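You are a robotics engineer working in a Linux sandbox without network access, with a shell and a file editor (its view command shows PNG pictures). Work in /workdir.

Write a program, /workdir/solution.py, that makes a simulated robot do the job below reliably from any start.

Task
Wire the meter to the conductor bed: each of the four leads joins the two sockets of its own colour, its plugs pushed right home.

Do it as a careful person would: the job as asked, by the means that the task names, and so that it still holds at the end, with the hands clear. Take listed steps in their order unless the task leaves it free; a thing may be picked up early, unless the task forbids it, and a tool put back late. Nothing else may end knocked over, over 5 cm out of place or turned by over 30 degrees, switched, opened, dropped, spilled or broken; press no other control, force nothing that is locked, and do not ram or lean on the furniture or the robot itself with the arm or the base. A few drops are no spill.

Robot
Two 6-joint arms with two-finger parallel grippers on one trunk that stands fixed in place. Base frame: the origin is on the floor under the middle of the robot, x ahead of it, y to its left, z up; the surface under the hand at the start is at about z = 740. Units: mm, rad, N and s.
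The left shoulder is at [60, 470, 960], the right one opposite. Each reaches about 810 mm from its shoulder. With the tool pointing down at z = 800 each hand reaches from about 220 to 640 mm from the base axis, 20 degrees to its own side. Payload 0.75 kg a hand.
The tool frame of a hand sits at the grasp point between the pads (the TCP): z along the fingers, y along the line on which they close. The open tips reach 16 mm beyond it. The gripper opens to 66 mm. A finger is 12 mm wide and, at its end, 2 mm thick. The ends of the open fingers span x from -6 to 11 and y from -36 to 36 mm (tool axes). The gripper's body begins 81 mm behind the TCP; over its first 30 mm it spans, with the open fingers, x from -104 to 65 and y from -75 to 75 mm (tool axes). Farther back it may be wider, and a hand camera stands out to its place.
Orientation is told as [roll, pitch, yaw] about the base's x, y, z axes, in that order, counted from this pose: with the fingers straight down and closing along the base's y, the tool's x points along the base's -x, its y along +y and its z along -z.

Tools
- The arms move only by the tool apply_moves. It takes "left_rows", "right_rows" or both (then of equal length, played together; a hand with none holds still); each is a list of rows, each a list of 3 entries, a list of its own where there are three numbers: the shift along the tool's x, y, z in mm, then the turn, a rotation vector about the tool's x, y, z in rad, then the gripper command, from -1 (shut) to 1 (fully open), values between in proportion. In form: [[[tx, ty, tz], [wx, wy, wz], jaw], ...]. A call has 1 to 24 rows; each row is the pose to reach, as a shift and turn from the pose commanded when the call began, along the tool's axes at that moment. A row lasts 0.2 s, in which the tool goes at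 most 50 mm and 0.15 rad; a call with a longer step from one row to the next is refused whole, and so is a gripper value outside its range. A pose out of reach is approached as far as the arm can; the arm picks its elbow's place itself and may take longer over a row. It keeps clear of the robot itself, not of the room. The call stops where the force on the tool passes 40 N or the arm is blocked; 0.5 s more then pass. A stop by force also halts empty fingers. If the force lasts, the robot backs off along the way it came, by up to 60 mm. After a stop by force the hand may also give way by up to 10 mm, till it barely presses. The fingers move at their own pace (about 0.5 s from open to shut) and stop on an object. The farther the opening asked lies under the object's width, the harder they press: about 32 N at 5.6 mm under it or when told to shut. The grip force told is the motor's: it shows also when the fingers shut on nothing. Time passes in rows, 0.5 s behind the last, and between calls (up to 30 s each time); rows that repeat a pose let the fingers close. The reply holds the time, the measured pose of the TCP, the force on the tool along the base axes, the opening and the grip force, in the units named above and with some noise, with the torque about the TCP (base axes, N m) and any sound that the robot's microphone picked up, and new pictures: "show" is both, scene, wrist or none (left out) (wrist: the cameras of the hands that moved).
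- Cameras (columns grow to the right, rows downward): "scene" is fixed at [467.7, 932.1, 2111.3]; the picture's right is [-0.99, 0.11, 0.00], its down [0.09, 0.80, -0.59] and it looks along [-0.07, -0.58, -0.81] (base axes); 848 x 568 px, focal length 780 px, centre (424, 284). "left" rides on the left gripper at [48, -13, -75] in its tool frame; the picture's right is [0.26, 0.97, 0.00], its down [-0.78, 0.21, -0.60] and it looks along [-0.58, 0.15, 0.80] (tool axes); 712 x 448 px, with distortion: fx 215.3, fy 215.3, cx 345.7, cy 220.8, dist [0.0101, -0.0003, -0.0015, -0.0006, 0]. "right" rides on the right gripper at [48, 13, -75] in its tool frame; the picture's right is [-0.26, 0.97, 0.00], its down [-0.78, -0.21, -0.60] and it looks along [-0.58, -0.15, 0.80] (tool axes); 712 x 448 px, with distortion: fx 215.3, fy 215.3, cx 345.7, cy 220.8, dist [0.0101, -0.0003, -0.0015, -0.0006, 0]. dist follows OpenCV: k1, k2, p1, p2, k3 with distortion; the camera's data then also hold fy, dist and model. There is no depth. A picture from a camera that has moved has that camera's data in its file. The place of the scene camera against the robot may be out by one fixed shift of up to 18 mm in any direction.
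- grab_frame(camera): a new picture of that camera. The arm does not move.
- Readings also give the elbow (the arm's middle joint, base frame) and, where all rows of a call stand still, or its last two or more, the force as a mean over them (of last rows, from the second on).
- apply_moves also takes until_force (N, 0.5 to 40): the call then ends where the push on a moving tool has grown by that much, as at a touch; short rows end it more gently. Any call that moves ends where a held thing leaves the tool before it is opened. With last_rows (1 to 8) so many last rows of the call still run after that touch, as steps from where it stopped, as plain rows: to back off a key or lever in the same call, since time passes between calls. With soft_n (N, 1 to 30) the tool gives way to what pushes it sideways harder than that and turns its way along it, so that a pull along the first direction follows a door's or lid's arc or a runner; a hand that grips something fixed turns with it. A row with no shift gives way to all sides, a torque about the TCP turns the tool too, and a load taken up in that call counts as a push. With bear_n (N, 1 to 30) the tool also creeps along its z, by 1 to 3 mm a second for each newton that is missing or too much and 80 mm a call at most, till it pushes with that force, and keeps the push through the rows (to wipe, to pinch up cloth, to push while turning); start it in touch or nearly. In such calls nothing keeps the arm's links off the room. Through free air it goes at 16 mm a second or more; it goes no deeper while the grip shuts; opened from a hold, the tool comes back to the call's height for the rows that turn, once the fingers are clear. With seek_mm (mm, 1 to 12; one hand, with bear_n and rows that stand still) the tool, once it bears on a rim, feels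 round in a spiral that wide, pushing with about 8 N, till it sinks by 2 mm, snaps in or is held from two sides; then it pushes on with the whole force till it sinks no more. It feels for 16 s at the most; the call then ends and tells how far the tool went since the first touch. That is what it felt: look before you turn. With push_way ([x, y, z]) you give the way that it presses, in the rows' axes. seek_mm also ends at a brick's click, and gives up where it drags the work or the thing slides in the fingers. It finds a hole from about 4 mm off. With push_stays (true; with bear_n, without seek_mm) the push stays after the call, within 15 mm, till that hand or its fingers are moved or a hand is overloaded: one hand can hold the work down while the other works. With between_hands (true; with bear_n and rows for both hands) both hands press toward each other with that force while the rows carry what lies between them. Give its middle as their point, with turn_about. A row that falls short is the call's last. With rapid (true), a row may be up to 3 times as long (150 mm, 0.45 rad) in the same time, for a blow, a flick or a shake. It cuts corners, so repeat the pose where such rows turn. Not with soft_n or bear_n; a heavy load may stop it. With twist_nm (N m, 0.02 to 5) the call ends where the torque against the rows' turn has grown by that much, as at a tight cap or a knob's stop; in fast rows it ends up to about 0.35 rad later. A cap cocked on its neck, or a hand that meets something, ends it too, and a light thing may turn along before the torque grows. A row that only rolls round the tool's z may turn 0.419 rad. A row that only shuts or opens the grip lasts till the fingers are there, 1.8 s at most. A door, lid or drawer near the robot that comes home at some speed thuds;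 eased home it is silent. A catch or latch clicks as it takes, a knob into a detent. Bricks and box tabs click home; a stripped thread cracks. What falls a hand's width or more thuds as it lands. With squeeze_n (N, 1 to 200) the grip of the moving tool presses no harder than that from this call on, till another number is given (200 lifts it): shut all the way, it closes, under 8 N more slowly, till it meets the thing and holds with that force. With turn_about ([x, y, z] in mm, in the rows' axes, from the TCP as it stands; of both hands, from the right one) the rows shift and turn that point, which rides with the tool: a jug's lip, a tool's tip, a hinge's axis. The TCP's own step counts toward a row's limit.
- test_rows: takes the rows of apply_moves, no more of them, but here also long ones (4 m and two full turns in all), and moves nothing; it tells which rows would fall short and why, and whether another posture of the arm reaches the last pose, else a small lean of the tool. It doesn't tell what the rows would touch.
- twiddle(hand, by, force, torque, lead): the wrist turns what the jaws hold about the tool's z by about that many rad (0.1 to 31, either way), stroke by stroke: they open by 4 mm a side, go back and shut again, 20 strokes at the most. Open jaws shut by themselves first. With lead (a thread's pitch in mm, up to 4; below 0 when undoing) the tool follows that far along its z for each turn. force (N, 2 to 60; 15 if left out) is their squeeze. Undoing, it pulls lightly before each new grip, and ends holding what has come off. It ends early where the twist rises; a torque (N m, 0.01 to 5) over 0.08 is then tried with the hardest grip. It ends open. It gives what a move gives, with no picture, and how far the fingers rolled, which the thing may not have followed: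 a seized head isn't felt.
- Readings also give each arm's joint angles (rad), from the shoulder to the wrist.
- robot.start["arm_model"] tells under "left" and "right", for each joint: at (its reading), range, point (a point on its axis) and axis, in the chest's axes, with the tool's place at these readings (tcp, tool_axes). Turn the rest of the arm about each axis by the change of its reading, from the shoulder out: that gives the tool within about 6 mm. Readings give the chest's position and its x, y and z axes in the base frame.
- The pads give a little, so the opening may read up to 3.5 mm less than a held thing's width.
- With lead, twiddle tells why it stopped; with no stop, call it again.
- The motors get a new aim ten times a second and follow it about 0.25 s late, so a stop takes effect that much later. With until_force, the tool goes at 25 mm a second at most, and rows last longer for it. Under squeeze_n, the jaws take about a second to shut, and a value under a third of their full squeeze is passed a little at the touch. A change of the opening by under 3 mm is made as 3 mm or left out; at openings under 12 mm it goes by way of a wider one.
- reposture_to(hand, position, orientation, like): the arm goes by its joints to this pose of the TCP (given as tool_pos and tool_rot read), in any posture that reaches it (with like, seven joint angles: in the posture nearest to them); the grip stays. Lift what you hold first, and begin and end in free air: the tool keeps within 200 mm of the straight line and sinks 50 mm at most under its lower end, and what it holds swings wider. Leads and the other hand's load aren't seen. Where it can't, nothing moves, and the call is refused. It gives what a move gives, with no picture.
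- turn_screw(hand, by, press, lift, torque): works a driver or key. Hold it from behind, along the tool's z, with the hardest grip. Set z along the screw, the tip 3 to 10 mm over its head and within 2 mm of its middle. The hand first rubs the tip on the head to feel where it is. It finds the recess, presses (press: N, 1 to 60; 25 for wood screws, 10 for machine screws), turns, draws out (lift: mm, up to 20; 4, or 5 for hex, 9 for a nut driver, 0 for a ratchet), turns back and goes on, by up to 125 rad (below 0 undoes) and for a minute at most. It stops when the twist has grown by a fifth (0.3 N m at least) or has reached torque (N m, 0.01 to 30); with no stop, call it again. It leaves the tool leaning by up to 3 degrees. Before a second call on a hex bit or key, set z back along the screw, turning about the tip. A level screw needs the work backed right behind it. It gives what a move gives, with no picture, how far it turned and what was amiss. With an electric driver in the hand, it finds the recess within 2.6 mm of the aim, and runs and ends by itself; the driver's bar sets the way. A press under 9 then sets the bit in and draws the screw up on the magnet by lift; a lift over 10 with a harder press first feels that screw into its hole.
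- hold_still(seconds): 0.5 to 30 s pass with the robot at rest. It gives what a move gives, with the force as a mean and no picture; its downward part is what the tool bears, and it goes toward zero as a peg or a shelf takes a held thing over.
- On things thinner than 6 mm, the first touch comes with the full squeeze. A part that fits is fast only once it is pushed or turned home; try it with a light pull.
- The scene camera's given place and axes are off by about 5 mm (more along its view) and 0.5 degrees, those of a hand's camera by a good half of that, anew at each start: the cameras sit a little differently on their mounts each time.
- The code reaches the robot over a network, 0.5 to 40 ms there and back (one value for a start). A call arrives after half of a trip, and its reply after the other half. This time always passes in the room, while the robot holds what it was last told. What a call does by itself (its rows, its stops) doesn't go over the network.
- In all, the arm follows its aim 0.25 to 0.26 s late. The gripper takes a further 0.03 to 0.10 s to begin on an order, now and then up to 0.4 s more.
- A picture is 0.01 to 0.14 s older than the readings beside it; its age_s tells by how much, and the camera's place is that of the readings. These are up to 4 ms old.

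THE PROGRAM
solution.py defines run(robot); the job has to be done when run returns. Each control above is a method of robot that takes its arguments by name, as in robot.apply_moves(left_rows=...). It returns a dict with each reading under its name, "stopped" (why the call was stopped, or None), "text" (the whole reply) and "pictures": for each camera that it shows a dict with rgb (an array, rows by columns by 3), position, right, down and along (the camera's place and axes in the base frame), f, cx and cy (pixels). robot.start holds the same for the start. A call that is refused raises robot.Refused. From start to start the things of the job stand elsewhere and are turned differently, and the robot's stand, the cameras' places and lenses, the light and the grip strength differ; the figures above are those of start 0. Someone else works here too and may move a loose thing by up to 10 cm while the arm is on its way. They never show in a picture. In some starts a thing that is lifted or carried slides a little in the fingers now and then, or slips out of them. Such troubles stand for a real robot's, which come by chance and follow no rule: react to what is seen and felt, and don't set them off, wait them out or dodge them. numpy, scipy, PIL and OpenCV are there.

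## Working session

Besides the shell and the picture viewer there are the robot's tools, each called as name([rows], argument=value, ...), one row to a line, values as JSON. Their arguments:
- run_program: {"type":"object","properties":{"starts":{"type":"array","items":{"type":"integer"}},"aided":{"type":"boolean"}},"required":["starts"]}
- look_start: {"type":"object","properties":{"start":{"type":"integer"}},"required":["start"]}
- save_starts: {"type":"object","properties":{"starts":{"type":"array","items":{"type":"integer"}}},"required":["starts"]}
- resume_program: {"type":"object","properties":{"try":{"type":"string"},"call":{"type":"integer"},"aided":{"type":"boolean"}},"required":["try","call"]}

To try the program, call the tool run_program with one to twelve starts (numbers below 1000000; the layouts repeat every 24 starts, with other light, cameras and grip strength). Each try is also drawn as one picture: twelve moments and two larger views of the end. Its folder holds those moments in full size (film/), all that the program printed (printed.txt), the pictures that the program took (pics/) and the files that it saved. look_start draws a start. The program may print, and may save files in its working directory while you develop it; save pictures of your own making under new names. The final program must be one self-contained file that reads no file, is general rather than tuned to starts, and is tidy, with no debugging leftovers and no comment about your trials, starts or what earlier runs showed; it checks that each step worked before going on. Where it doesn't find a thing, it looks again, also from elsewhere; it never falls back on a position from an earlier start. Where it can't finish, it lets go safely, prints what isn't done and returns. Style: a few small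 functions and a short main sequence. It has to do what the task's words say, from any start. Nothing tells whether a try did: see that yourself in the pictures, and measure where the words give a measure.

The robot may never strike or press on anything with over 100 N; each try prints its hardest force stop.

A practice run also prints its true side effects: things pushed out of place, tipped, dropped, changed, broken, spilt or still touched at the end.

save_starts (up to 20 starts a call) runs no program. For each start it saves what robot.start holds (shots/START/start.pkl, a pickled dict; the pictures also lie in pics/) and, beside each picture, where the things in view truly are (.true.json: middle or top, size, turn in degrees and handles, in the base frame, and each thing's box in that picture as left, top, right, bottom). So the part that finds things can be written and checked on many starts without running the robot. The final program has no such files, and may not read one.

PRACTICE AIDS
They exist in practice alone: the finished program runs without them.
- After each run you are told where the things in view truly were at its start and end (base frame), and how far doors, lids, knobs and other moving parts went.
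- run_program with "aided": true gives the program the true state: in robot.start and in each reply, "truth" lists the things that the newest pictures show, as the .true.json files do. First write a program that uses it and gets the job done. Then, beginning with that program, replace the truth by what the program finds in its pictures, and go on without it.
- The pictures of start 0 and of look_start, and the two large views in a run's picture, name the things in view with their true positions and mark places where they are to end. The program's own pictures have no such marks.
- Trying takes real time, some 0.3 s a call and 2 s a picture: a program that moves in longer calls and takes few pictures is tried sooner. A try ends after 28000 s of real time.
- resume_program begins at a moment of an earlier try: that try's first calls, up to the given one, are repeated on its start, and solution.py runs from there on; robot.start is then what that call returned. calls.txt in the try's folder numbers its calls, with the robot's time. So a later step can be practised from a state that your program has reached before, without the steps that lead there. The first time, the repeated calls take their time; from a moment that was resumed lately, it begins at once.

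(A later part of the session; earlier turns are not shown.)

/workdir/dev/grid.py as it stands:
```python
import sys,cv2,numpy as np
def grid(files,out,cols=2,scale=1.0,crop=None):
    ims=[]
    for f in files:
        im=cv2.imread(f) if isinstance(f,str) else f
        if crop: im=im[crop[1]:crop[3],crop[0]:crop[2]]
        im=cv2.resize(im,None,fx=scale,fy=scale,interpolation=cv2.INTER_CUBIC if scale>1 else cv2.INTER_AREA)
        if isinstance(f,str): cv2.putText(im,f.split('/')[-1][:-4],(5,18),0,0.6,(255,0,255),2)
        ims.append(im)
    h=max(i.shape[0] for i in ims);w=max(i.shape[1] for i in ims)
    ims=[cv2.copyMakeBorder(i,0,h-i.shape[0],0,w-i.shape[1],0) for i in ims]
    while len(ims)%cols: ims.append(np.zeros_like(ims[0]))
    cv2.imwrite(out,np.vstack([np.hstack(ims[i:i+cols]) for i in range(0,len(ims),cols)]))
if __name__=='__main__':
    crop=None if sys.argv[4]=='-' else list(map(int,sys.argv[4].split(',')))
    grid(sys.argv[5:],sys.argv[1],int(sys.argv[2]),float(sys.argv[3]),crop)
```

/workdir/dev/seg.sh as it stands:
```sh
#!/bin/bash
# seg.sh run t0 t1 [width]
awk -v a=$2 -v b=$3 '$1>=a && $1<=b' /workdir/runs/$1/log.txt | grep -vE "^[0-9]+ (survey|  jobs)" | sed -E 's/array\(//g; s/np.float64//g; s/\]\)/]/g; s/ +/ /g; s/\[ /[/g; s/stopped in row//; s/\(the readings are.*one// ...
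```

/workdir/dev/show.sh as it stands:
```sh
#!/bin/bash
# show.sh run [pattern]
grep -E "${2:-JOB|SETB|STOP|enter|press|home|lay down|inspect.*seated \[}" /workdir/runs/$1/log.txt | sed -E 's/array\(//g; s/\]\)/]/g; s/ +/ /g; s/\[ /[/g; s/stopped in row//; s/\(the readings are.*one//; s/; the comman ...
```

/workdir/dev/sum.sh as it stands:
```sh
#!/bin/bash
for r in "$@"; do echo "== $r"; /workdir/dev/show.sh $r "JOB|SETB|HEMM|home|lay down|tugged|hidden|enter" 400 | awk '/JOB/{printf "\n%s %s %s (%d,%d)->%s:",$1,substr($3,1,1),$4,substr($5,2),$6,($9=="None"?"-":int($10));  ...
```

run_program(starts=[2,3,4,5,6,9,10,12,13,14,15,16], aided=true)

```text
start 2: the program ran to its end; ended at 576 s after 308 calls; force stops 4, the hardest at 40 N; side effects: none; picture: runs/024_start2/film.png
truly, at the start (base frame, mm): blue meter lead middle [362.0, 174.0, 743.0]; blue banana plug middle [391.0, 20.0, 746.0], turned 3.0 degrees; blue banana plug middle [444.0, 35.0, 746.0], turned 110.0 degrees; red meter lead middle [310.0, 139.0, 743.0]; red banana plug middle [230.0, 1.0, 746.0], turned -19.0 degrees; red banana plug middle [280.0, -16.0, 746.0], turned -13.0 degrees; black meter lead middle [419.0, -278.0, 743.0]; black banana plug middle [360.0, -130.0, 746.0], turned -33.0 degrees; black banana plug middle [412.0, -119.0, 746.0], turned -121.0 degrees; yellow meter lead middle [303.0, -247.0, 743.0]; yellow banana plug middle [244.0, -99.0, 746.0], turned -52.0 degrees; yellow banana plug middle [297.0, -88.0, 746.0], turned -18.0 degrees
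truly, at the end (base frame, mm): blue meter lead middle [442.0, -40.0, 770.0]; blue banana plug middle [517.0, -230.0, 782.0], turned 89.0 degrees; blue banana plug middle [517.0, -25.0, 782.0], turned 90.0 degrees; red meter lead middle [436.0, 148.0, 770.0]; red banana plug middle [517.0, 329.0, 782.0], turned 93.0 degrees; red banana plug middle [517.0, 75.0, 782.0], turned 90.0 degrees; black meter lead middle [446.0, -250.0, 761.0]; black banana plug middle [517.0, -330.0, 782.0], turned 88.0 degrees; black banana plug middle [517.0, -75.0, 782.0], turned -91.0 degrees; yellow meter lead middle [386.0, 125.0, 761.0]; yellow banana plug middle [517.0, 25.0, 782.0], turned -90.0 degrees; yellow banana plug middle [517.0, 230.0, 782.0], turned 89.0 degrees

start 3: the program ran to its end; ended at 1464 s after 701 calls; force stops 3, the hardest at 40 N; side effects: none; picture: runs/024_start3/film.png
truly, at the start (base frame, mm): blue meter lead middle [401.0, 284.0, 743.0]; blue banana plug middle [460.0, 128.0, 746.0], turned 86.0 degrees; blue banana plug middle [502.0, 172.0, 746.0], turned 45.0 degrees; red meter lead middle [387.0, 348.0, 744.0]; red banana plug middle [393.0, 189.0, 746.0], turned -78.0 degrees; red banana plug middle [432.0, 197.0, 746.0], turned -162.0 degrees; black meter lead middle [361.0, -154.0, 743.0]; black banana plug middle [369.0, 9.0, 746.0], turned -69.0 degrees; black banana plug middle [418.0, -15.0, 746.0], turned -169.0 degrees; yellow meter lead middle [278.0, -336.0, 743.0]; yellow banana plug middle [271.0, -177.0, 746.0], turned -71.0 degrees; yellow banana plug middle [324.0, -184.0, 746.0], turned 179.0 degrees
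truly, at the end (base frame, mm): blue meter lead middle [364.0, -78.0, 760.0]; blue banana plug middle [469.0, 20.0, 746.0], turned -60.0 degrees; blue banana plug middle [517.0, -230.0, 782.0], turned -90.0 degrees; red meter lead middle [365.0, 145.0, 750.0]; red banana plug middle [403.0, 313.0, 746.0], turned -21.0 degrees; red banana plug middle [516.0, 75.0, 782.0], turned -115.0 degrees; black meter lead middle [468.0, -252.0, 760.0]; black banana plug middle [517.0, -330.0, 782.0], turned 84.0 degrees; black banana plug middle [517.0, -75.0, 782.0], turned -95.0 degrees; yellow meter lead middle [362.0, 87.0, 752.0]; yellow banana plug middle [517.0, 25.0, 782.0], turned -91.0 degrees; yellow banana plug middle [368.0, 243.0, 747.0], turned 7.0 degrees
Not done: the blue lead has only 1 of its 2 plugs pushed home.
Not done: the red lead has only 1 of its 2 plugs pushed home.
Not done: the yellow lead has only 1 of its 2 plugs pushed home.

start 4: the program ran to its end; ended at 670 s after 350 calls; force stops 1, the hardest at 40 N; side effects: none; picture: runs/024_start4/film.png
truly, at the start (base frame, mm): blue meter lead middle [402.0, 112.0, 743.0]; blue banana plug middle [378.0, -46.0, 746.0], turned 95.0 degrees; blue banana plug middle [432.0, -45.0, 746.0], turned 140.0 degrees; red meter lead middle [252.0, 223.0, 743.0]; red banana plug middle [299.0, 71.0, 746.0], turned 113.0 degrees; red banana plug middle [347.0, 95.0, 746.0], turned 105.0 degrees; black meter lead middle [415.0, -274.0, 743.0]; black banana plug middle [372.0, -124.0, 746.0], turned -165.0 degrees; black banana plug middle [424.0, -112.0, 746.0], turned -17.0 degrees; yellow meter lead middle [359.0, -335.0, 743.0]; yellow banana plug middle [264.0, -207.0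, 746.0], turned -96.0 degrees; yellow banana plug middle [312.0, -184.0, 746.0], turned 114.0 degrees
truly, at the end (base frame, mm): blue meter lead middle [383.0, -148.0, 756.0]; blue banana plug middle [517.0, -280.0, 782.0], turned -102.0 degrees; blue banana plug middle [517.0, -75.0, 782.0], turned -94.0 degrees; red meter lead middle [375.0, 152.0, 757.0]; red banana plug middle [517.0, 25.0, 782.0], turned 91.0 degrees; red banana plug middle [517.0, 280.0, 782.0], turned -90.0 degrees; black meter lead middle [428.0, -215.0, 768.0]; black banana plug middle [517.0, -380.0, 782.0], turned 89.0 degrees; black banana plug middle [517.0, -125.0, 782.0], turned -103.0 degrees; yellow meter lead middle [433.0, -4.0, 775.0]; yellow banana plug middle [517.0, -25.0, 782.0], turned 89.0 degrees; yellow banana plug middle [517.0, 180.0, 782.0], turned -89.0 degrees

start 5: the program ran to its end; ended at 772 s after 397 calls; force stops 2, the hardest at 43 N; side effects: none; picture: runs/024_start5/film.png
truly, at the start (base frame, mm): blue meter lead middle [409.0, 288.0, 743.0]; blue banana plug middle [441.0, 132.0, 746.0], turned 115.0 degrees; blue banana plug middle [491.0, 152.0, 746.0], turned 161.0 degrees; red meter lead middle [343.0, 135.0, 743.0]; red banana plug middle [267.0, -5.0, 746.0], turned 63.0 degrees; red banana plug middle [318.0, -22.0, 746.0], turned 59.0 degrees; black meter lead middle [465.0, -328.0, 743.0]; black banana plug middle [384.0, -197.0, 746.0], turned 14.0 degrees; black banana plug middle [430.0, -170.0, 746.0], turned -101.0 degrees; yellow meter lead middle [350.0, -196.0, 743.0]; yellow banana plug middle [372.0, -54.0, 746.0], turned -35.0 degrees; yellow banana plug middle [426.0, -53.0, 746.0],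 turned -120.0 degrees
truly, at the end (base frame, mm): blue meter lead middle [390.0, -176.0, 761.0]; blue banana plug middle [517.0, -75.0, 782.0], turned 90.0 degrees; blue banana plug middle [517.0, -280.0, 782.0], turned 86.0 degrees; red meter lead middle [442.0, 174.0, 773.0]; red banana plug middle [517.0, 25.0, 782.0], turned 91.0 degrees; red banana plug middle [517.0, 280.0, 782.0], turned -85.0 degrees; black meter lead middle [453.0, -299.0, 759.0]; black banana plug middle [517.0, -380.0, 782.0], turned 87.0 degrees; black banana plug middle [517.0, -125.0, 782.0], turned -102.0 degrees; yellow meter lead middle [452.0, 115.0, 762.0]; yellow banana plug middle [517.0, 180.0, 782.0], turned 83.0 degrees; yellow banana plug middle [517.0, -25.0, 782.0], turned -92.0 degrees

start 6: the program ran to its end; ended at 738 s after 398 calls; force stops 2, the hardest at 40 N; side effects: none; picture: runs/024_start6/film.png
truly, at the start (base frame, mm): blue meter lead middle [369.0, 154.0, 743.0]; blue banana plug middle [345.0, -6.0, 746.0], turned 44.0 degrees; blue banana plug middle [395.0, 13.0, 746.0], turned -173.0 degrees; red meter lead middle [393.0, 325.0, 743.0]; red banana plug middle [342.0, 174.0, 746.0], turned 172.0 degrees; red banana plug middle [395.0, 166.0, 746.0], turned 96.0 degrees; black meter lead middle [484.0, -193.0, 743.0]; black banana plug middle [412.0, -67.0, 746.0], turned 15.0 degrees; black banana plug middle [454.0, -33.0, 746.0], turned -108.0 degrees; yellow meter lead middle [249.0, -266.0, 743.0]; yellow banana plug middle [296.0, -114.0, 746.0], turned -37.0 degrees
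truly, at the end (base frame, mm): blue meter lead middle [437.0, -81.0, 762.0]; blue banana plug middle [517.0, -25.0, 782.0], turned -90.0 degrees; blue banana plug middle [517.0, -230.0, 782.0], turned 104.0 degrees; red meter lead middle [375.0, 205.0, 757.0]; red banana plug middle [517.0, 75.0, 782.0], turned 95.0 degrees; red banana plug middle [517.0, 330.0, 782.0], turned -94.0 degrees; black meter lead middle [476.0, -260.0, 761.0]; black banana plug middle [517.0, -330.0, 782.0], turned -50.0 degrees; black banana plug middle [517.0, -75.0, 782.0], turned -88.0 degrees; yellow meter lead middle [388.0, 128.0, 761.0]; yellow banana plug middle [517.0, 25.0, 782.0], turned -92.0 degrees; yellow banana plug middle [517.0, 230.0, 782.0], turned 86.0 degrees

start 9: the program ran to its end; ended at 724 s after 391 calls; force stops 7, the hardest at 40 N; side effects: none; picture: runs/024_start9/film.png
truly, at the start (base frame, mm): blue meter lead middle [500.0, 289.0, 743.0]; blue banana plug middle [450.0, 162.0, 746.0], turned -13.0 degrees; blue banana plug middle [492.0, 128.0, 746.0], turned 132.0 degrees; red meter lead middle [244.0, 251.0, 743.0]; red banana plug middle [253.0, 92.0, 746.0], turned 94.0 degrees; red banana plug middle [306.0, 104.0, 746.0], turned 91.0 degrees; black meter lead middle [483.0, -148.0, 743.0]; black banana plug middle [414.0, -16.0, 746.0], turned 2.0 degrees; black banana plug middle [460.0, 12.0, 746.0], turned -108.0 degrees; yellow meter lead middle [259.0, -225.0, 743.0]; yellow banana plug middle [237.0, -67.0, 746.0], turned -66.0 degrees; yellow banana plug middle [291.0, -69.0, 746.0], turned -32.0 degrees
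truly, at the end (base frame, mm): blue meter lead middle [386.0, -96.0, 769.0]; blue banana plug middle [517.0, -25.0, 782.0], turned 89.0 degrees; blue banana plug middle [517.0, -230.0, 782.0], turned -90.0 degrees; red meter lead middle [387.0, 215.0, 773.0]; red banana plug middle [515.0, 75.0, 782.0], turned -91.0 degrees; red banana plug middle [517.0, 330.0, 782.0], turned -83.0 degrees; black meter lead middle [469.0, -220.0, 758.0]; black banana plug middle [517.0, -75.0, 782.0], turned -89.0 degrees; black banana plug middle [517.0, -330.0, 782.0], turned 85.0 degrees; yellow meter lead middle [381.0, 89.0, 760.0]; yellow banana plug middle [517.0, 230.0, 782.0], turned -107.0 degrees; yellow banana plug middle [517.0, 25.0, 782.0], turned -89.0 degrees

start 10: the program ran to its end; ended at 1359 s after 631 calls; force stops 7, the hardest at 47 N; side effects: none; picture: runs/024_start10/film.png
truly, at the start (base frame, mm): blue meter lead middle [345.0, 146.0, 743.0]; blue banana plug middle [325.0, -15.0, 746.0], turned 43.0 degrees; blue banana plug middle [374.0, 7.0, 746.0], turned 178.0 degrees; red meter lead middle [291.0, 216.0, 743.0]; red banana plug middle [243.0, 64.0, 746.0], turned 73.0 degrees; red banana plug middle [297.0, 57.0, 746.0], turned 69.0 degrees; black meter lead middle [410.0, -199.0, 743.0]; black banana plug middle [391.0, -90.0, 746.0], turned -9.0 degrees; black banana plug middle [433.0, -56.0, 746.0], turned -64.0 degrees; yellow meter lead middle [351.0, -313.0, 743.0]; yellow banana plug middle [331.0, -156.0, 746.0], turned -66.0 degrees; yellow banana plug middle [385.0, -158.0, 746.0], turned -17.0 degrees
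truly, at the end (base frame, mm): blue meter lead middle [391.0, -112.0, 779.0]; blue banana plug middle [517.0, -25.0, 782.0], turned -89.0 degrees; blue banana plug middle [517.0, -230.0, 782.0], turned -92.0 degrees; red meter lead middle [394.0, 230.0, 766.0]; red banana plug middle [517.0, 75.0, 782.0], turned 90.0 degrees; red banana plug middle [517.0, 330.0, 782.0], turned 89.0 degrees; black meter lead middle [391.0, -168.0, 755.0]; black banana plug middle [517.0, -75.0, 782.0], turned -97.0 degrees; black banana plug middle [517.0, -330.0, 782.0], turned 91.0 degrees; yellow meter lead middle [370.0, 118.0, 759.0]; yellow banana plug middle [517.0, 230.0, 782.0], turned 91.0 degrees; yellow banana plug middle [517.0, 25.0, 782.0], turned -91.0 degrees

start 12: the program ran to its end; ended at 1432 s after 728 calls; force stops 3, the hardest at 40 N; side effects: none; picture: runs/024_start12/film.png
truly, at the start (base frame, mm): blue meter lead middle [327.0, 162.0, 743.0]; blue banana plug middle [319.0, 3.0, 746.0], turned 51.0 degrees; blue banana plug middle [372.0, 10.0, 746.0], turned 176.0 degrees; red meter lead middle [319.0, 291.0, 743.0]; red banana plug middle [264.0, 136.0, 746.0], turned 99.0 degrees; red banana plug middle [310.0, 140.0, 746.0], turned -148.0 degrees; black meter lead middle [474.0, -108.0, 743.0]; black banana plug middle [420.0, 37.0, 746.0], turned -29.0 degrees; black banana plug middle [471.0, 54.0, 746.0], turned -112.0 degrees; yellow meter lead middle [302.0, -259.0, 743.0]; yellow banana plug middle [251.0, -109.0, 746.0], turned -55.0 degrees; yellow banana plug middle [304.0, -100.0, 746.0], turned -21.0 degrees
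truly, at the end (base frame, mm): blue meter lead middle [393.0, -113.0, 759.0]; blue banana plug middle [517.0, -25.0, 782.0], turned 90.0 degrees; blue banana plug middle [517.0, -230.0, 782.0], turned -94.0 degrees; red meter lead middle [358.0, 174.0, 752.0]; red banana plug middle [517.0, 330.0, 782.0], turned -94.0 degrees; red banana plug middle [384.0, -27.0, 746.0], turned -99.0 degrees; black meter lead middle [474.0, -108.0, 743.0]; black banana plug middle [422.0, 37.0, 746.0], turned 16.0 degrees; black banana plug middle [471.0, 54.0, 746.0], turned -112.0 degrees; yellow meter lead middle [302.0, -259.0, 743.0]; yellow banana plug middle [251.0, -109.0, 746.0], turned -55.0 degrees; yellow banana plug middle [304.0, -100.0, 746.0], turned 8.0 degrees
Not done: the black lead has only 0 of its 2 plugs pushed home.
Not done: the red lead has only 1 of its 2 plugs pushed home.
Not done: the yellow lead has only 0 of its 2 plugs pushed home.

start 13: the program ran to its end; ended at 749 s after 384 calls; force stops 2, the hardest at 40 N; side effects: none; picture: runs/024_start13/film.png
truly, at the start (base frame, mm): blue meter lead middle [473.0, 243.0, 743.0]; blue banana plug middle [387.0, 118.0, 746.0], turned 54.0 degrees; blue banana plug middle [431.0, 86.0, 746.0], turned 91.0 degrees; red meter lead middle [280.0, 163.0, 743.0]; red banana plug middle [323.0, 10.0, 746.0], turned 107.0 degrees; red banana plug middle [372.0, 33.0, 746.0], turned 103.0 degrees; black meter lead middle [400.0, -254.0, 743.0]; black banana plug middle [370.0, -97.0, 746.0], turned -45.0 degrees; black banana plug middle [424.0, -97.0, 746.0], turned -132.0 degrees; yellow meter lead middle [239.0, -226.0, 743.0]; yellow banana plug middle [252.0,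 -67.0, 746.0], turned -80.0 degrees; yellow banana plug middle [304.0, -81.0, 746.0], turned -44.0 degrees
truly, at the end (base frame, mm): blue meter lead middle [385.0, -125.0, 763.0]; blue banana plug middle [517.0, -230.0, 782.0], turned 89.0 degrees; blue banana plug middle [517.0, -25.0, 782.0], turned 91.0 degrees; red meter lead middle [398.0, 205.0, 759.0]; red banana plug middle [517.0, 330.0, 782.0], turned -91.0 degrees; red banana plug middle [517.0, 75.0, 782.0], turned 111.0 degrees; black meter lead middle [377.0, -203.0, 756.0]; black banana plug middle [517.0, -75.0, 782.0], turned 24.0 degrees; black banana plug middle [517.0, -330.0, 782.0], turned 92.0 degrees; yellow meter lead middle [390.0, 128.0, 759.0]; yellow banana plug middle [517.0, 25.0, 782.0], turned -93.0 degrees; yellow banana plug middle [517.0, 230.0, 782.0], turned 146.0 degrees

start 14: the program ran to its end; ended at 1026 s after 527 calls; force stops 2, the hardest at 42 N; side effects: none; picture: runs/024_start14/film.png
truly, at the start (base frame, mm): blue meter lead middle [478.0, 104.0, 742.0]; blue banana plug middle [430.0, -42.0, 746.0], turned -2.0 degrees; red meter lead middle [371.0, 204.0, 743.0]; red banana plug middle [287.0, 68.0, 746.0], turned 59.0 degrees; red banana plug middle [337.0, 48.0, 746.0], turned 56.0 degrees; black meter lead middle [306.0, -198.0, 743.0]; black banana plug middle [321.0, -40.0, 746.0], turned -60.0 degrees; black banana plug middle [373.0, -54.0, 746.0], turned -148.0 degrees; yellow meter lead middle [447.0, -421.0, 743.0]; yellow banana plug middle [394.0, -271.0, 746.0], turned -55.0 degrees; yellow banana plug middle [448.0, -262.0, 746.0], turned -20.0 degrees
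truly, at the end (base frame, mm): blue meter lead middle [404.0, -168.0, 761.0]; blue banana plug middle [516.0, -280.0, 782.0], turned 90.0 degrees; red meter lead middle [440.0, 201.0, 771.0]; red banana plug middle [517.0, 280.0, 782.0], turned 88.0 degrees; black meter lead middle [429.0, -205.0, 768.0]; black banana plug middle [517.0, -380.0, 782.0], turned -90.0 degrees; yellow meter lead middle [431.0, 7.0, 771.0]; yellow banana plug middle [517.0, -25.0, 782.0], turned -94.0 degrees; yellow banana plug middle [517.0, 180.0, 782.0], turned 92.0 degrees

start 15: the program ran to its end; ended at 1018 s after 510 calls; force stops 5, the hardest at 40 N; side effects: none; picture: runs/024_start15/film.png
truly, at the start (base frame, mm): blue meter lead middle [420.0, 332.0, 743.0]; blue banana plug middle [437.0, 174.0, 746.0], turned 105.0 degrees; blue banana plug middle [489.0, 189.0, 746.0], turned 157.0 degrees; red meter lead middle [379.0, 210.0, 743.0]; red banana plug middle [341.0, 75.0, 746.0], turned -5.0 degrees; red banana plug middle [388.0, 48.0, 746.0], turned 115.0 degrees; black meter lead middle [438.0, -203.0, 743.0]; black banana plug middle [423.0, -44.0, 746.0], turned -50.0 degrees; black banana plug middle [477.0, -48.0, 746.0], turned -137.0 degrees; yellow meter lead middle [316.0, -294.0, 743.0]; yellow banana plug middle [342.0, -137.0, 746.0], turned -83.0 degrees; yellow banana plug middle [393.0, -155.0, 746.0], turned -49.0 degrees
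truly, at the end (base frame, mm): blue meter lead middle [425.0, -52.0, 767.0]; blue banana plug middle [517.0, -230.0, 782.0], turned -88.0 degrees; blue banana plug middle [517.0, -25.0, 782.0], turned 90.0 degrees; red meter lead middle [406.0, 194.0, 761.0]; red banana plug middle [517.0, 330.0, 782.0], turned -91.0 degrees; red banana plug middle [517.0, 75.0, 782.0], turned 94.0 degrees; black meter lead middle [401.0, -202.0, 757.0]; black banana plug middle [517.0, -330.0, 782.0], turned 93.0 degrees; black banana plug middle [517.0, -75.0, 782.0], turned -91.0 degrees; yellow meter lead middle [370.0, 127.0, 756.0]; yellow banana plug middle [517.0, 230.0, 782.0], turned 88.0 degrees; yellow banana plug middle [517.0, 25.0, 782.0], turned -90.0 degrees

start 16: the program ran to its end; ended at 659 s after 350 calls; force stops 1, the hardest at 40 N; side effects: none; picture: runs/024_start16/film.png
truly, at the start (base frame, mm): blue meter lead middle [316.0, 183.0, 743.0]; blue banana plug middle [386.0, 37.0, 746.0], turned 59.0 degrees; blue banana plug middle [431.0, 73.0, 746.0], turned -114.0 degrees; red meter lead middle [366.0, 223.0, 744.0]; red banana plug middle [257.0, 108.0, 746.0], turned -121.0 degrees; red banana plug middle [302.0, 76.0, 746.0], turned -124.0 degrees; black meter lead middle [479.0, -298.0, 743.0]; black banana plug middle [401.0, -171.0, 746.0], turned 6.0 degrees; black banana plug middle [444.0, -139.0, 746.0], turned -104.0 degrees; yellow meter lead middle [288.0, -160.0, 743.0]; yellow banana plug middle [244.0, -7.0, 746.0], turned -58.0 degrees; yellow banana plug middle [298.0, -1.0, 746.0], turned -23.0 degrees
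truly, at the end (base frame, mm): blue meter lead middle [452.0, -45.0, 773.0]; blue banana plug middle [517.0, -230.0, 782.0], turned -93.0 degrees; blue banana plug middle [517.0, -25.0, 782.0], turned 90.0 degrees; red meter lead middle [461.0, 256.0, 755.0]; red banana plug middle [517.0, 330.0, 782.0], turned -90.0 degrees; red banana plug middle [517.0, 75.0, 782.0], turned 89.0 degrees; black meter lead middle [377.0, -189.0, 758.0]; black banana plug middle [517.0, -75.0, 782.0], turned 115.0 degrees; black banana plug middle [517.0, -330.0, 782.0], turned 91.0 degrees; yellow meter lead middle [388.0, 126.0, 761.0]; yellow banana plug middle [517.0, 25.0, 782.0], turned -90.0 degrees; yellow banana plug middle [517.0, 230.0, 782.0], turned 81.0 degrees
```

```bash
cd /workdir && dev/sum.sh 024_start3 024_start12 024_start10 024_start14 024_start15 024_start9
```

```text
== 024_start3

50 r black (435,-25)->0: e HT
117 r black (383,11)->0: e HT
181 r yellow (280,-170)->0: e HT
242 r yellow (390,-207)->0: lay
271 r yellow (327,-83)->0: lay
303 r yellow (408,-41)->0: lay
331 r yellow (320,-79)->0: lay
361 r yellow (388,-49)->0: lay
388 r yellow (320,-80)->0: lay
417 r yellow (386,-48)->0: lay
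445 r yellow (321,-81)->0: lay
474 r yellow (386,-51)->0: lay
501 r yellow (321,-80)->0: lay
530 r yellow (390,-45)->0: lay
558 r yellow (320,-79)->0: lay
588 r yellow (385,-50)->0: lay
616 r yellow (330,-77)->0: lay
646 r yellow (385,-51)->0: lay
674 r yellow (318,-80)->0: lay
704 r yellow (385,-50)->0: lay
732 r yellow (320,-81)->0: lay
761 r yellow (383,-46)->0: lay
790 r yellow (324,-79)->0: lay
820 r yellow (383,-50)->0: lay
889 r yellow (309,-99)->0: lay
920 r yellow (408,-51)->0: lay
948 l red (430,173)->0: e HT
1000 l red (409,75)->0: e HT
1052 l yellow (392,-76)->0: e HT
1112 l blue (507,149)->0: HEM tug
1149 l blue (308,190)->0: e SETBACK the plug has fallen out;
1192 r blue (504,-72)->0: HEM SETBACK no piece of the cord can be gripped;
1216 l blue (535,187)->0: HEM tug
1252 r blue (428,-5)->0: e HT
1341 r blue (479,-69)->0: lay
1375 l red (363,207)->0: HEM tug
== 024_start12

51 l red (274,137)->0: e HT
118 l blue (330,6)->0: e HT
166 r blue (407,-28)->0: lay
202 r blue (408,-135)->0: e HT
248 r red (359,-78)->0: lay
279 r red (318,-44)->0: lay
308 r red (380,7)->0: lay
335 r red (315,-37)->0: lay
362 r red (368,16)->0: lay
388 r red (334,-46)->0: lay
415 r red (379,10)->0: lay
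440 r red (315,-46)->0: lay
466 r red (371,15)->0: lay
491 r red (314,-46)->0: lay
516 r red (367,12)->0: lay
541 r red (316,-46)->0: lay
568 r red (370,16)->0: lay
593 r red (314,-45)->0: lay
621 r red (368,11)->0: lay
645 r red (316,-47)->0: lay
672 r red (368,3)->0: lay
699 r red (314,-48)->0: lay
727 r red (369,3)->0: lay
752 r red (313,-50)->0: lay
818 r red (362,2)->0: lay
849 r red (309,-49)->0: lay
876 r red (391,-39)->0: lay
900 r red (311,-49)->0: lay
927 r red (392,-38)->0: lay
952 r red (307,-52)->0: lay
981 r red (392,-38)->0: lay
1006 r red (311,-37)->0: lay
1033 r red (393,-37)->0: lay
1060 r red (308,-49)->0: lay
1087 r red (391,-38)->0: lay
1113 r red (311,-49)->0: lay
1139 r red (393,-38)->0: lay
1164 r red (309,-51)->0: lay
1190 r red (392,-38)->0: lay
1216 r red (309,-39)->0: lay
1244 r red (392,-38)->0: lay
1268 r red (308,-47)->0: lay
1296 r red (392,-38)->0: lay
1321 r red (309,-46)->0: lay
1347 r red (390,-38)->0: lay
1374 r red (311,-37)->0: lay
== 024_start10

49 l red (247,60)->0: e HT
117 l red (296,52)->0: e HT
182 r black (433,-46)->0: SETBACK the place is out of reach;
213 r black (390,-80)->0: e HT
264 r yellow (324,-139)->0: lay
297 l yellow (327,-96)->0: e HT
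349 r yellow (362,-164)->0: e HT
411 l blue (459,259)->0: e e HT
484 r blue (427,-23)->0: e HT
541 l black (462,-70)->0: SETBACK the place is out of reach;
571 l black (530,363)->0: SETBACK the plug is not where it was seen;
590 r black (455,-61)->0: SETBACK the thing was lost from sight;
651 l black (528,259)->0: SETBACK the plug is not where it was seen;
679 l black (528,363)->0: SETBACK the plug is not where it was seen;
700 r black (433,-37)->0: HEM tug
767 l black (527,259)->0: SETBACK the plug is not where it was seen; hidden black [484.7 -112.78 746.2 ] [0.26 0.97 ;
821 l black (544,109)->0: HEM SETBACK no piece of the cord can be gripped; hidden black [485.1 -113.38 746.2 ] [0.26 0.97 ;
879 l black (544,108)->0: HEM SETBACK no piece of the cord can be gripped; hidden black [483.52 -106.75 746.2 ] [0.13 0.99;
937 l black (513,121)->0: HEM SETBACK no piece of the cord can be gripped; hidden black [483.8 -114.28 746.2 ] [0.26 0.97 ;
1068 r black (450,-44)->0: HEM tug
1110 r black (405,-42)->0: e HT
1196 l red (331,179)->0: e HT
1249 l red (388,331)->0: e e e HT
== 024_start14

62 l red (286,55)->0: e HT
127 l red (386,-30)->0: e HT
186 r black (323,-45)->0: e HF
256 r black (392,-55)->0: e e e HF
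350 r blue (483,-73)->0: lay
382 r blue (446,-63)->0: e HT
436 r blue (357,-193)->0: e HT
491 r yellow (466,-303)->0: SETBACK the thing was lost from sight;
520 r yellow (411,-316)->0: HEM tug
569 r yellow (484,-270)->-26: HEM tug
609 r yellow (486,-269)->0: HEM tug
649 r yellow (346,-272)->0: SETBACK the move was stopped;
673 r yellow (337,-268)->0: HEM tug
727 r yellow (436,-394)->0: e e HT
796 r yellow (408,-306)->0: lay
822 l yellow (407,-27)->0: e HT HT
931 r black (391,-168)->0: e HT
== 024_start15

50 l red (419,78)->0: e HT
116 l red (350,43)->0: e HT
179 r yellow (399,-152)->0: e HF
248 r yellow (324,83)->0: lay
279 r black (477,-46)->0: e HT
339 r black (438,-41)->0: e HT
396 r yellow (419,87)->0: lay
423 r yellow (306,113)->0: lay
452 r yellow (404,85)->0: lay
481 r yellow (316,115)->0: lay
510 r yellow (404,83)->0: lay
536 r yellow (311,114)->0: lay
565 r yellow (390,95)->0: lay
592 r yellow (413,67)->0: lay
619 r yellow (303,112)->0: lay
648 r yellow (392,93)->0: lay
676 r yellow (414,70)->0: lay
703 r yellow (311,113)->0: lay
734 r yellow (401,78)->0: lay
762 r yellow (309,119)->0: lay
790 l blue (502,172)->0: e HT
854 l yellow (393,90)->0: e HT
895 l blue (395,84)->0: lay
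920 r blue (310,14)->0: e HT HT
== 024_start9

50 l red (249,71)->0: e HT
105 l red (473,56)->0: e HF
177 r black (458,10)->0: SETBACK the move was stopped;
192 r yellow (242,-69)->0: lay
229 l yellow (313,-27)->0: e e HT
290 r yellow (286,-109)->0: e HF
348 r black (416,-18)->0: e HT
399 r black (464,13)->0: lay
430 r black (352,59)->0: e HT
481 l blue (455,162)->0: lay
527 l blue (449,133)->0: e HF
588 r blue (341,-156)->0: e HT HT HT HT
```

```bash
cd /workdir && dev/seg.sh 024_start3 268 335 330; echo; dev/seg.sh 024_start12 275 340 330 | grep -E "jobs|JOB|lay|survey|grip"; echo;  dev/seg.sh 024_start15 420 485 330 | grep -E "jobs|JOB|lay|survey|grip"
```

```text
271 STATE [('blu', 460, 128, 746), ('blu', 502, 172, 746), ('red', 393, 189, 746), ('red', 432, 197, 746), ('bla', 517, -330, 782), ('bla', 517, -75, 782), ('yel', 517, 25, 782), ('yel', 317, -75, 746)]
271 JOB right yellow [327.74 -83.83 746.2 ] -> None
282 again 60 [([322.57, -75.57, 748.63], -72, [1. , 0.95, 0. ])] ([317.0, -75.0, 746.0], 90, -162.0)
282 grip 0.0 [22. 0.] room 46 0.0
283 again 24 [([320.72, -74.36, 748.66], -72, [0.98, 0.94, 0. ])] ([317.0, -75.0, 746.0], 90, -162.0)
285 down 2.5 [0.33 -2.06 0.16] [0.7, 3.4, 12.5]
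287 shut [2.23 -1.06 -0.04] 11.4
289 held [13.82 0.2 1.13 -0. -0.02 0.92 0.83] 11.4 0.0
289 lay down [360. 30. 746.2]
303 STATE [('blu', 460, 128, 746), ('blu', 502, 172, 746), ('red', 393, 189, 746), ('red', 432, 197, 746), ('bla', 517, -330, 782), ('bla', 517, -75, 782), ('yel', 517, 25, 782), ('yel', 394, -35, 746)]
303 JOB right yellow [408.6 -41.58 746.2 ] -> None
310 again 60 [([402.04, -33.13, 750.04], -43, [1. , 0.97, 0. ])] ([394.0, -35.0, 746.0], 90, -132.0)
310 grip 0.0 [22. 0.] room 43 0.0
312 again 24 [([399.46, -31.91, 750.79], -43, [0.98, 0.99, 0. ])] ([394.0, -35.0, 746.0], 90, -132.0)
314 down 2.5 [1.94 0.15 -0.31] [1.3, 1.8, 6.8]
316 shut [2.24 0.75 -0.41] 11.4
318 held [13.21 0.48 1.83 -0.03 -0.01 0.96 0.86] 11.4 0.0
318 lay down [290. -30. 746.2]
331 STATE [('blu', 460, 128, 746), ('blu', 502, 172, 746), ('red', 393, 189, 746), ('red', 432, 197, 746), ('bla', 517, -330, 782), ('bla', 517, -75, 782), ('yel', 517, 25, 782), ('yel', 310, -72, 746)]
331 JOB right yellow [320.98 -79.91 746.2 ] -> None

279 JOB right red [318.45 -44.26 746.2 ] -> None
286 grip 0.0 [22. 0.] room 22 0.0
295 lay down [350. 20. 746.2]
308 JOB right red [380.9 7.53 746.2 ] -> None
313 grip 0.0 [22. 0.] room 81 0.0
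323 lay down [290. -20. 746.2]
335 JOB right red [315.36 -37.42 746.2 ] -> None
340 grip 0.0 [22. 0.] room 19 0.0

423 JOB right yellow [306.99 113.95 746.2 ] -> None
430 grip 0.0 [22. 0.] room 30 0.11
438 lay down [360. 30. 746.2]
452 JOB right yellow [404.01 85.43 746.2 ] -> None
458 grip 0.0 [22. 0.] room 43 0.17
467 lay down [290. 30. 746.2]
481 JOB right yellow [316.48 115.04 746.2 ] -> None
```

```bash
cd /workdir && cat dev/seg.sh dev/show.sh; grep -h jobs runs/024_start3/log.txt | sed -n '5,7p' | sed 's/array//g; s/np.float64//g' | cut -c1-420; grep -h jobs runs/024_start12/log.txt | sed -n '6,8p' | sed 's/array//g' | cut -c1-420;  grep -h jobs runs/024_start15/log.txt | sed -n '4p;7,9p' | sed 's/array//g'| cut -c1-420
```

```text
#!/bin/bash
# seg.sh run t0 t1 [width]
awk -v a=$2 -v b=$3 '$1>=a && $1<=b' /workdir/runs/$1/log.txt | grep -vE "^[0-9]+ (survey|  jobs)" | sed -E 's/array\(//g; s/np.float64//g; s/\]\)/]/g; s/ +/ /g; s/\[ /[/g; s/stopped in row//; s/\(the readings are.*one//; s/; the commanded pose is now the measured one//; s/([0-9]\.[0-9][0-9])[0-9]+/\1/g' | cut -c1-${4:-220}
#!/bin/bash
# show.sh run [pattern]
grep -E "${2:-JOB|SETB|STOP|enter|press|home|lay down|inspect.*seated \[}" /workdir/runs/$1/log.txt | sed -E 's/array\(//g; s/\]\)/]/g; s/ +/ /g; s/\[ /[/g; s/stopped in row//; s/\(the readings are.*one//; s/; the commanded pose is now the measured one//' | cut -c1-${3:-200}
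271   jobs [(120, 'r', 'yellow', ([328., -84.]), None), (142, 'l', 'red', ([440., 174.]), 74), (146, 'l', 'red', ([447., 185.]), 74), (164, 'l', 'yellow', ([328., -84.]), 231), (166, 'l', 'blue', ([514., 152.]), -25), (166, 'l', 'red', ([441., 208.]), 333), (186, 'l', 'blue', ([517., 160.]), -25), (186, 'l', 'blue', ([473., 108.]), -25)]
303   jobs [(140, 'r', 'yellow', ([409., -42.]), None), (142, 'l', 'red', ([440., 174.]), 74), (146, 'l', 'red', ([447., 186.]), 74), (151, 'r', 'yellow', ([410., -42.]), None), (154, 'l', 'red', ([441., 208.]), 333), (172, 'l', 'yellow', ([409., -42.]), 231), (182, 'l', 'yellow', ([410., -42.]), 231), (203, 'l', 'red', ([401., 167.]), 74)]
331   jobs [(118, 'r', 'yellow', ([321., -80.]), None), (141, 'l', 'red', ([440., 174.]), 74), (146, 'l', 'red', ([446., 186.]), 74), (161, 'l', 'yellow', ([321., -80.]), 231), (202, 'l', 'red', ([401., 167.]), 74), (215, 'l', 'red', ([407., 178.]), 74), (235, 'l', 'blue', ([514., 152.]), -25), (254, 'l', 'blue', ([516., 160.]), -25)]
279   jobs [(114, 'r', 'red', ([318., -44.]), None), (144, 'l', 'red', ([318., -44.]), 77), (170, 'r', 'yellow', ([ 261., -110.]), 28), (191, 'r', 'black', ([482.,  70.]), -333), (191, 'r', 'yellow', ([266., -84.]), 28), (191, 'r', 'black', ([476.,  50.]), -333), (228, 'l', 'yellow', ([266., -84.]), 231), (250, 'r', 'black', ([428.,  33.]), -333)]
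308   jobs [(134, 'r', 'red', ([381.,   8.]), None), (151, 'l', 'red', ([381.,   8.]), 77), (189, 'r', 'black', ([476.,  50.]), -333), (191, 'r', 'black', ([482.,  70.]), -333), (210, 'r', 'black', ([482.,  57.]), -333), (229, 'l', 'yellow', ([266., -84.]), 231), (240, 'r', 'yellow', ([ 261., -109.]), 28), (247, 'r', 'black', ([431.,  39.]), -333)]
335   jobs [(130, 'r', 'red', ([315., -37.]), None), (159, 'l', 'red', ([315., -37.]), 77), (170, 'r', 'yellow', ([ 261., -110.]), 28), (190, 'r', 'black', ([476.,  50.]), -333), (191, 'r', 'yellow', ([266., -84.]), 28), (191, 'r', 'black', ([482.,  70.]), -333), (208, 'r', 'black', ([482.,  57.]), -333), (228, 'l', 'yellow', ([266., -84.]), 231)]
248   jobs [(133, 'r', 'yellow', ([324.,  84.]), None), (140, 'r', 'black', ([477., -47.]), -80), (141, 'l', 'yellow', ([324.,  84.]), 231), (153, 'r', 'black', ([480., -34.]), -80), (154, 'r', 'black', ([478., -35.]), -80), (198, 'r', 'black', ([424., -43.]), -80), (210, 'r', 'black', ([426., -37.]), -80), (217, 'r', 'black', ([425., -27.]), -80)]
396   jobs [(150, 'r', 'yellow', ([420.,  88.]), None), (152, 'l', 'blue', ([503., 174.]), -24), (155, 'l', 'yellow', ([420.,  88.]), 231), (157, 'l', 'blue', ([500., 173.]), -24), (162, 'l', 'blue', ([495., 187.]), -24), (218, 'l', 'blue', ([442., 172.]), -24), (220, 'l', 'blue', ([450., 158.]), -24), (226, 'l', 'blue', ([449., 156.]), -24)]
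423   jobs [(137, 'r', 'yellow', ([307., 114.]), None), (140, 'l', 'yellow', ([307., 114.]), 231), (153, 'l', 'blue', ([503., 174.]), -24), (157, 'l', 'blue', ([500., 172.]), -24), (163, 'l', 'blue', ([495., 187.]), -24), (218, 'l', 'blue', ([442., 172.]), -24), (219, 'l', 'blue', ([450., 159.]), -24), (267, 'l', 'blue', ([442., 183.]), -24)]
452   jobs [(144, 'r', 'yellow', ([404.,  85.]), None), (150, 'l', 'yellow', ([404.,  85.]), 231), (152, 'l', 'blue', ([503., 174.]), -24), (157, 'l', 'blue', ([500., 173.]), -24), (162, 'l', 'blue', ([495., 187.]), -24), (217, 'l', 'blue', ([442., 172.]), -24), (220, 'l', 'blue', ([449., 158.]), -24), (259, 'l', 'blue', ([442., 184.]), -24)]
```

```bash
cd /workdir && dev/seg.sh 024_start10 182 213 260; grep STATE runs/024_start10/log.txt | sed "s/[(',]//g; s/ 746)/;/g; s/ 782)/*;/g" | cut -c1-200; dev/seg.sh 024_start10 541 770 230 | grep -v STATE
```

```text
182 STATE [('blu', 453, 265, 747), ('blu', 387, 50, 746), ('red', 517, 75, 782), ('red', 517, 330, 782), ('bla', 391, -90, 746), ('bla', 433, -56, 746), ('yel', 331, -156, 746), ('yel', 385, -158, 746)]
182 JOB right black [433.41 -46.18 746.2 ] -> [519.44 -63.17 788.11]
197 again 60 [([421.29, -53.4 , 749.8 ], 129, [0.74, 0.88, 0. ]), ([377.32, -81.66, 744.81], 130, [0.98, 0.82, 0. ])] ([433.0, -56.0, 746.0], 90, -64.0)
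197 grip 31.18 [22. -20.] room 11 0.0
199 again 24 [([435.17, -64.66, 741.9 ], -56, [0.66, 0.98, 0. ])] ([433.0, -56.0, 746.0], 90, -64.0)
199 SETBACK the place is out of reach
213 STATE [('blu', 453, 265, 747), ('blu', 387, 50, 746), ('red', 517, 75, 782), ('red', 517, 330, 782), ('bla', 391, -90, 746), ('bla', 433, -56, 746), ('yel', 331, -156, 746), ('yel', 385, -158, 746)]
213 JOB right black [390.77 -80.03 746.2 ] -> [519.44 -63.17 788.11]
117 STATE [blu 325 -15; blu 374 7; red 517 75*; red 297 56; bla 391 -90; bla 433 -56; yel 331 -156; yel 385 -158;]
182 STATE [blu 453 265 747) blu 387 50; red 517 75*; red 517 330*; bla 391 -90; bla 433 -56; yel 331 -156; yel 385 -158;]
213 STATE [blu 453 265 747) blu 387 50; red 517 75*; red 517 330*; bla 391 -90; bla 433 -56; yel 331 -156; yel 385 -158;]
264 STATE [blu 453 265 747) blu 387 50; red 517 75*; red 517 330*; bla 517 -75*; bla 433 -55; yel 318 -152; yel 352 -162;]
297 STATE [blu 453 265 747) blu 387 50; red 517 75*; red 517 330*; bla 517 -75*; bla 434 -54; yel 313 -101 747) yel 375 -173;]
349 STATE [blu 453 265 747) blu 387 50; red 517 75*; red 517 330*; bla 517 -75*; bla 435 -54; yel 517 230*; yel 362 -163;]
411 STATE [blu 453 265 747) blu 387 50; red 517 75*; red 517 330*; bla 517 -75*; bla 435 -54; yel 517 230*; yel 517 25*;]
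484 STATE [blu 517 -25*; blu 416 -27; red 517 75*; red 517 330*; bla 517 -75*; bla 435 -54; yel 517 230*; yel 517 25*;]
541 STATE [blu 517 -25*; blu 517 -230*; red 517 75*; red 517 330*; bla 517 -75*; bla 435 -54; yel 517 230*; yel 517 25*;]
571 STATE [blu 517 -25*; blu 517 -230*; red 517 75*; red 517 330*; bla 517 -75*; bla 435 -54; yel 517 230*; yel 517 25*;]
590 STATE [blu 517 -25*; blu 517 -230*; red 517 75*; red 517 330*; bla 517 -75*; bla 435 -54; yel 517 230*; yel 517 25*;]
621 STATE [blu 517 -25*; blu 517 -230*; red 517 75*; red 517 330*; bla 517 -75*; bla 435 -54; yel 517 230*; yel 517 25*;]
679 STATE [blu 517 -25*; blu 517 -230*; red 517 75*; red 517 330*; bla 517 -75*; bla 435 -54; yel 517 230*; yel 517 25*;]
700 STATE [blu 517 -25*; blu 517 -230*; red 517 75*; red 517 330*; bla 517 -75*; bla 435 -54; yel 517 230*; yel 517 25*;]
738 STATE [blu 517 -25*; blu 517 -230*; red 517 75*; red 517 330*; bla 517 -75*; bla 444 -47; yel 517 230*; yel 517 25*;]
793 STATE [blu 517 -25*; blu 517 -230*; red 517 75*; red 517 330*; bla 517 -75*; bla 444 -47; yel 517 230*; yel 517 25*;]
851 STATE [blu 517 -25*; blu 517 -230*; red 517 75*; red 517 330*; bla 517 -75*; bla 444 -47; yel 517 230*; yel 517 25*;]
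908 STATE [blu 517 -25*; blu 517 -230*; red 517 75*; red 517 330*; bla 517 -75*; bla 444 -47; yel 517 230*; yel 517 25*;]
966 STATE [blu 517 -25*; blu 517 -230*; red 517 75*; red 517 330*; bla 517 -75*; bla 444 -47; yel 517 230*; yel 517 25*;]
1110 STATE [blu 517 -26*; blu 517 -230*; red 509 81 786) red 361 299 750) bla 517 -75*; bla 395 -53 747) yel 517 230*; yel 517 25*;]
1159 STATE [blu 517 -25*; blu 517 -230*; red 322 158; red 363 305 751) bla 517 -75*; bla 517 -330*; yel 517 230*; yel 517 25*;]
1249 STATE [blu 517 -25*; blu 517 -230*; red 517 75*; red 375 316 747) bla 517 -75*; bla 517 -330*; yel 517 230*; yel 517 25*;]
1325 STATE [blu 517 -25*; blu 517 -230*; red 517 75*; red 517 330*; bla 517 -75*; bla 517 -330*; yel 517 230*; yel 517 25*;]
541 JOB left black [462.64 -70.32 746.2 ] -> None
550 again 60 [([427.58, -41.84, 751.18], 131, [0.6 , 0.75, 1.5 ])] ([435.0, -54.0, 746.0], 90, 40.0)
553 again 130 [([423.85, -40.27, 759.84], 131, [0.74, 0.91, 0.5 ])] ([435.0, -54.0, 746.0], 90, 40.0)
556 again 60 [] ([435.0, -54.0, 746.0], 90, 40.0)
557 again 60 [([442.59, -57.92, 748.05], -48, [0.51, 0.74, 0.5 ])] ([435.0, -54.0, 746.0], 90, 40.0)
557 grip 10.0 [22. 10.] room 15 0.5
560 again 24 [([426.76, -41.36, 748.67], 130, [0.74, 0.88, 0.5 ])] ([435.0, -54.0, 746.0], 90, 40.0)
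560 SETBACK the place is out of reach
571 JOB left black [530.48 363.07 746.2 ] -> None
578 again 60 [] ([435.0, -54.0, 746.0], 90, 40.0)
579 again 130 [] ([435.0, -54.0, 746.0], 90, 40.0)
579 SETBACK the plug is not where it was seen
590 JOB right black [455.41 -61.44 746.2 ] -> [523.78 -317.74 787.9 ]
599 again 60 [([433.23, -36.55, 750.38], 130, [0.83, 0.81, 1.5 ])] ([435.0, -54.0, 746.0], 90, 40.0)
599 grip 79.43 [8. -10.] room 1 1.5
607 again 24 [] ([435.0, -54.0, 746.0], 90, 40.0)
607 SETBACK the thing was lost from sight
651 JOB left black [528.52 259.48 746.2 ] -> None
666 again 60 [] ([435.0, -54.0, 746.0], 90, 40.0)
668 again 130 [] ([435.0, -54.0, 746.0], 90, 40.0)
668 SETBACK the plug is not where it was seen
679 JOB left black [528.29 363.97 746.2 ] -> None
687 again 60 [] ([435.0, -54.0, 746.0], 90, 40.0)
688 again 130 [] ([435.0, -54.0, 746.0], 90, 40.0)
688 SETBACK the plug is not where it was seen
700 JOB right black [433.51 -37.31 746.2 ] -> [523.78 -317.74 787.9 ]
710 again 60 [([431.56, -43.86, 742.48], 128, [1. , 0.83, 0.35])] ([435.0, -54.0, 746.0], 90, 40.0)
710 grip 80.88 [22. -30.] room -2 0.35
710 HEMMED
716 piece 34 [(111, [375.47, -65.98, 746.2 ], [0.71, 0.71, 0. ], [0.7, 0. ], (0.38))]
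721 again 24 [([357.47, -57.98, 746.2 ], 45, [0.99, 0. ]), ([333.43, -82.02, 746.2 ], -135, [0.99, 0. ]), ([349.8 , -64.51, 746.2 ], 53, [0.76, 0.57]), ([329.1 , -91.49, 746.2 ], -128, [0.76, 1.19])] ([435.0, -54.0, 746.0], 90, 40
722 again 24 [([378.93, -39.65, 746.2 ], 37, [1., 0.]), ([351.96, -60.35, 746.2 ], -143, [1., 0.]), ([386.93, -33.65, 746.2 ], 37, [1., 0.]), ([359.96, -54.35, 746.2 ], -143, [1., 0.])] ([435.0, -54.0, 746.0], 90, 40.0)
724 down 2.5 [-0.58 -0.13 1.26] [-5.9, -7.7, 17.3]
725 shut [8.32 -7.83 1.06] 2.4
725 tug [431.56 -43.86 742.48] [349.18 -64.27 757.64] 86.22 [257.57 -52.43 826.22] [257.57 -56.78 765.64]
729 tugged 2.4 ([444.0, -47.0, 746.0], 90, 23.0)
767 JOB left black [527.78 259.35 746.2 ] -> None
```

```bash
cd /workdir && dev/sum.sh 024_start2 024_start4 024_start5 024_start6 024_start13 024_start16 | tr '\n' ' ' | sed 's/==/\n==/g'; cat dev/pics.py dev/at.py
```

```text
== 024_start2  50 l red (236,15)->0: e HT 121 l blue (453,45)->0: e HT 177 l red (290,13)->0: e HT 230 r yellow (248,-99)->0: e HF 296 l yellow (438,5)->0: e HT 359 r blue (431,-55)->0: e HT 413 r black (420,-117)->0: e HT 461 r black (350,-66)->0: e HF HT HT 
== 024_start4  49 l red (307,68)->0: e HT 102 l red (372,95)->0: e HT 167 r black (437,-94)->0: e HT 230 r black (374,-117)->0: e e HT 302 r blue (443,-44)->0: lay 331 r blue (325,-88)->0: e HT 387 r blue (411,-123)->0: e HT 435 r yellow (266,-204)->0: HEM tug 490 r yellow (276,-124)->0: e HT 546 r yellow (310,-253)->0: lay 584 l yellow (329,-17)->0: e HT 
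== 024_start5  50 l red (268,-14)->0: e HT 110 l red (320,-34)->0: e HT 168 r black (457,-190)->0: e HT 240 r black (392,-164)->0: e e e HT 323 r yellow (441,-47)->0: SETBACK the plug is not where it was seen; 343 r yellow (434,-263)->0: lay 379 r yellow (311,-244)->0: e HT 422 r yellow (364,-189)->0: lay 449 r yellow (398,38)->0: lay 474 r yellow (329,-57)->0: lay 502 l yellow (416,-70)->0: e e HT 564 l blue (503,165)->0: HEM tug 604 r blue (428,45)->0: e HT 654 l blue (521,219)->0: HEM tug 692 r blue (368,71)->0: e HT 
== 024_start6  49 l red (331,159)->0: e HT 117 l red (464,172)->0: e HT 177 l yellow (259,-115)->0: SETBACK the place is out of reach; 201 r blue (425,-31)->0: SETBACK the move was stopped; 234 r blue (455,-90)->0: e HT 291 r blue (340,-193)->0: e HT 343 r yellow (242,-112)->0: e HF 407 r yellow (377,-145)->0: lay 433 l yellow (352,-100)->0: e HF 498 r black (444,-73)->0: SETBACK the plug has shifted in the fingers; 548 r black (386,-64)->0: lay 579 r black (257,9)->0: e HT 625 r black (366,-32)->0: e HT HT HT 
== 024_start13  51 l blue (461,144)->0: e HT 136 l red (329,32)->0: e HT 190 r black (426,-67)->0: e HT 254 l red (385,26)->0: e HT 304 r blue (282,20)->0: SETBACK the plug has shifted in the fingers; 356 r blue (362,56)->0: e HT 402 r yellow (248,-35)->0: e HT 451 r yellow (332,-61)->0: lay 477 l yellow (330,-27)->0: e HT 532 r black (371,-134)->0: HEM tug 582 r black (429,-84)->0: e e SETBACK the plug has fallen out; 676 r black (511,-74)->0: e HT 
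== 024_start16  49 l red (262,107)->0: e HT 121 l blue (439,71)->0: e HT 181 r black (462,-148)->0: HEM tug 246 r blue (396,37)->-228: e e HT 316 l red (305,78)->0: e SETBACK the plug has fallen out; 378 r yellow (246,12)->0: e HT 435 l yellow (412,113)->0: e HT 492 r black (410,-62)->0: e e HT 567 r black (494,-91)->0: e HT HT # pics.py run t0 t1 [cols scale] : pictures taken between two sim times (pics.txt if there, else approx)
import sys,json,glob,os
sys.path.insert(0,'dev')
from grid import grid
import cv2,numpy as np
run,t0,t1=sys.argv[1],float(sys.argv[2]),float(sys.argv[3])
fs=sorted([f for f in glob.glob(f'runs/{run}/pics/*.png') if '/000_' not in f],key=lambda f:int(f.split('/')[-1].split('_')[0]))
calls=[float(l.split()[1]) for l in open(f'runs/{run}/calls.txt')]
n=np.array([int(f.split('/')[-1].split('_')[0]) for f in fs])
if os.path.exists(f'runs/{run}/pics.txt'): ts=[float(x) for x in open(f'runs/{run}/pics.txt').read().split()]
else: ts=np.interp(n*len(calls)/(n[-1]+2),np.arange(1,len(calls)+1),calls)
ims=[]
for f,t in zip(fs,ts):
    if t0<=t<=t1:
        im=cv2.imread(f);im=cv2.rotate(im,cv2.ROTATE_180) if 'scene' not in f else im
        cv2.putText(im,f"{f.split('/')[-1][:-4]} t={t:.0f}",(5,25),0,.9,(255,0,255),2);ims.append(im)
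grid(ims,'view/a.png',int(sys.argv[4]) if len(sys.argv)>4 else 3,float(sys.argv[5]) if len(sys.argv)>5 else .7)
print(len(ims))
# at.py pattern dt cols scale run... : picture nearest to each log line matching the pattern
import sys,glob,cv2,re
sys.path.insert(0,'dev')
from grid import grid
def at(run,t):
    fs=sorted([f for f in glob.glob(f'runs/{run}/pics/*.png') if '/000_' not in f],key=lambda f:int(f.split('/')[-1].split('_')[0]))
    ts=[float(x) for x in open(f'runs/{run}/pics.txt').read().split()]
    return max([a for a in zip(ts,fs) if a[0]<=t+.51],key=lambda a:a[0])[1]
if __name__=='__main__':
    ims=[]
    for run in sys.argv[5:]:
        for l in open(f'runs/{run}/log.txt'):
            if re.search(sys.argv[1],l):
                t=float(l.split()[0])
                for dt in map(float,sys.argv[2].split(',')):
                    f=at(run,t+dt); im=cv2.imread(f)
                    im=cv2.rotate(im,cv2.ROTATE_180)[100:,156:556].copy() if 'scene' not in f else im[100:448,250:650].copy()
                    cv2.putText(im,f"{run[4:]} {f.split('/')[-1][:3]} t{t:.0f}",(5,25),0,.8,(255,0,255),2); ims.append(im)
    grid(ims,'view/a.png',int(sys.argv[3]),float(sys.argv[4]));print(len(ims))
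```

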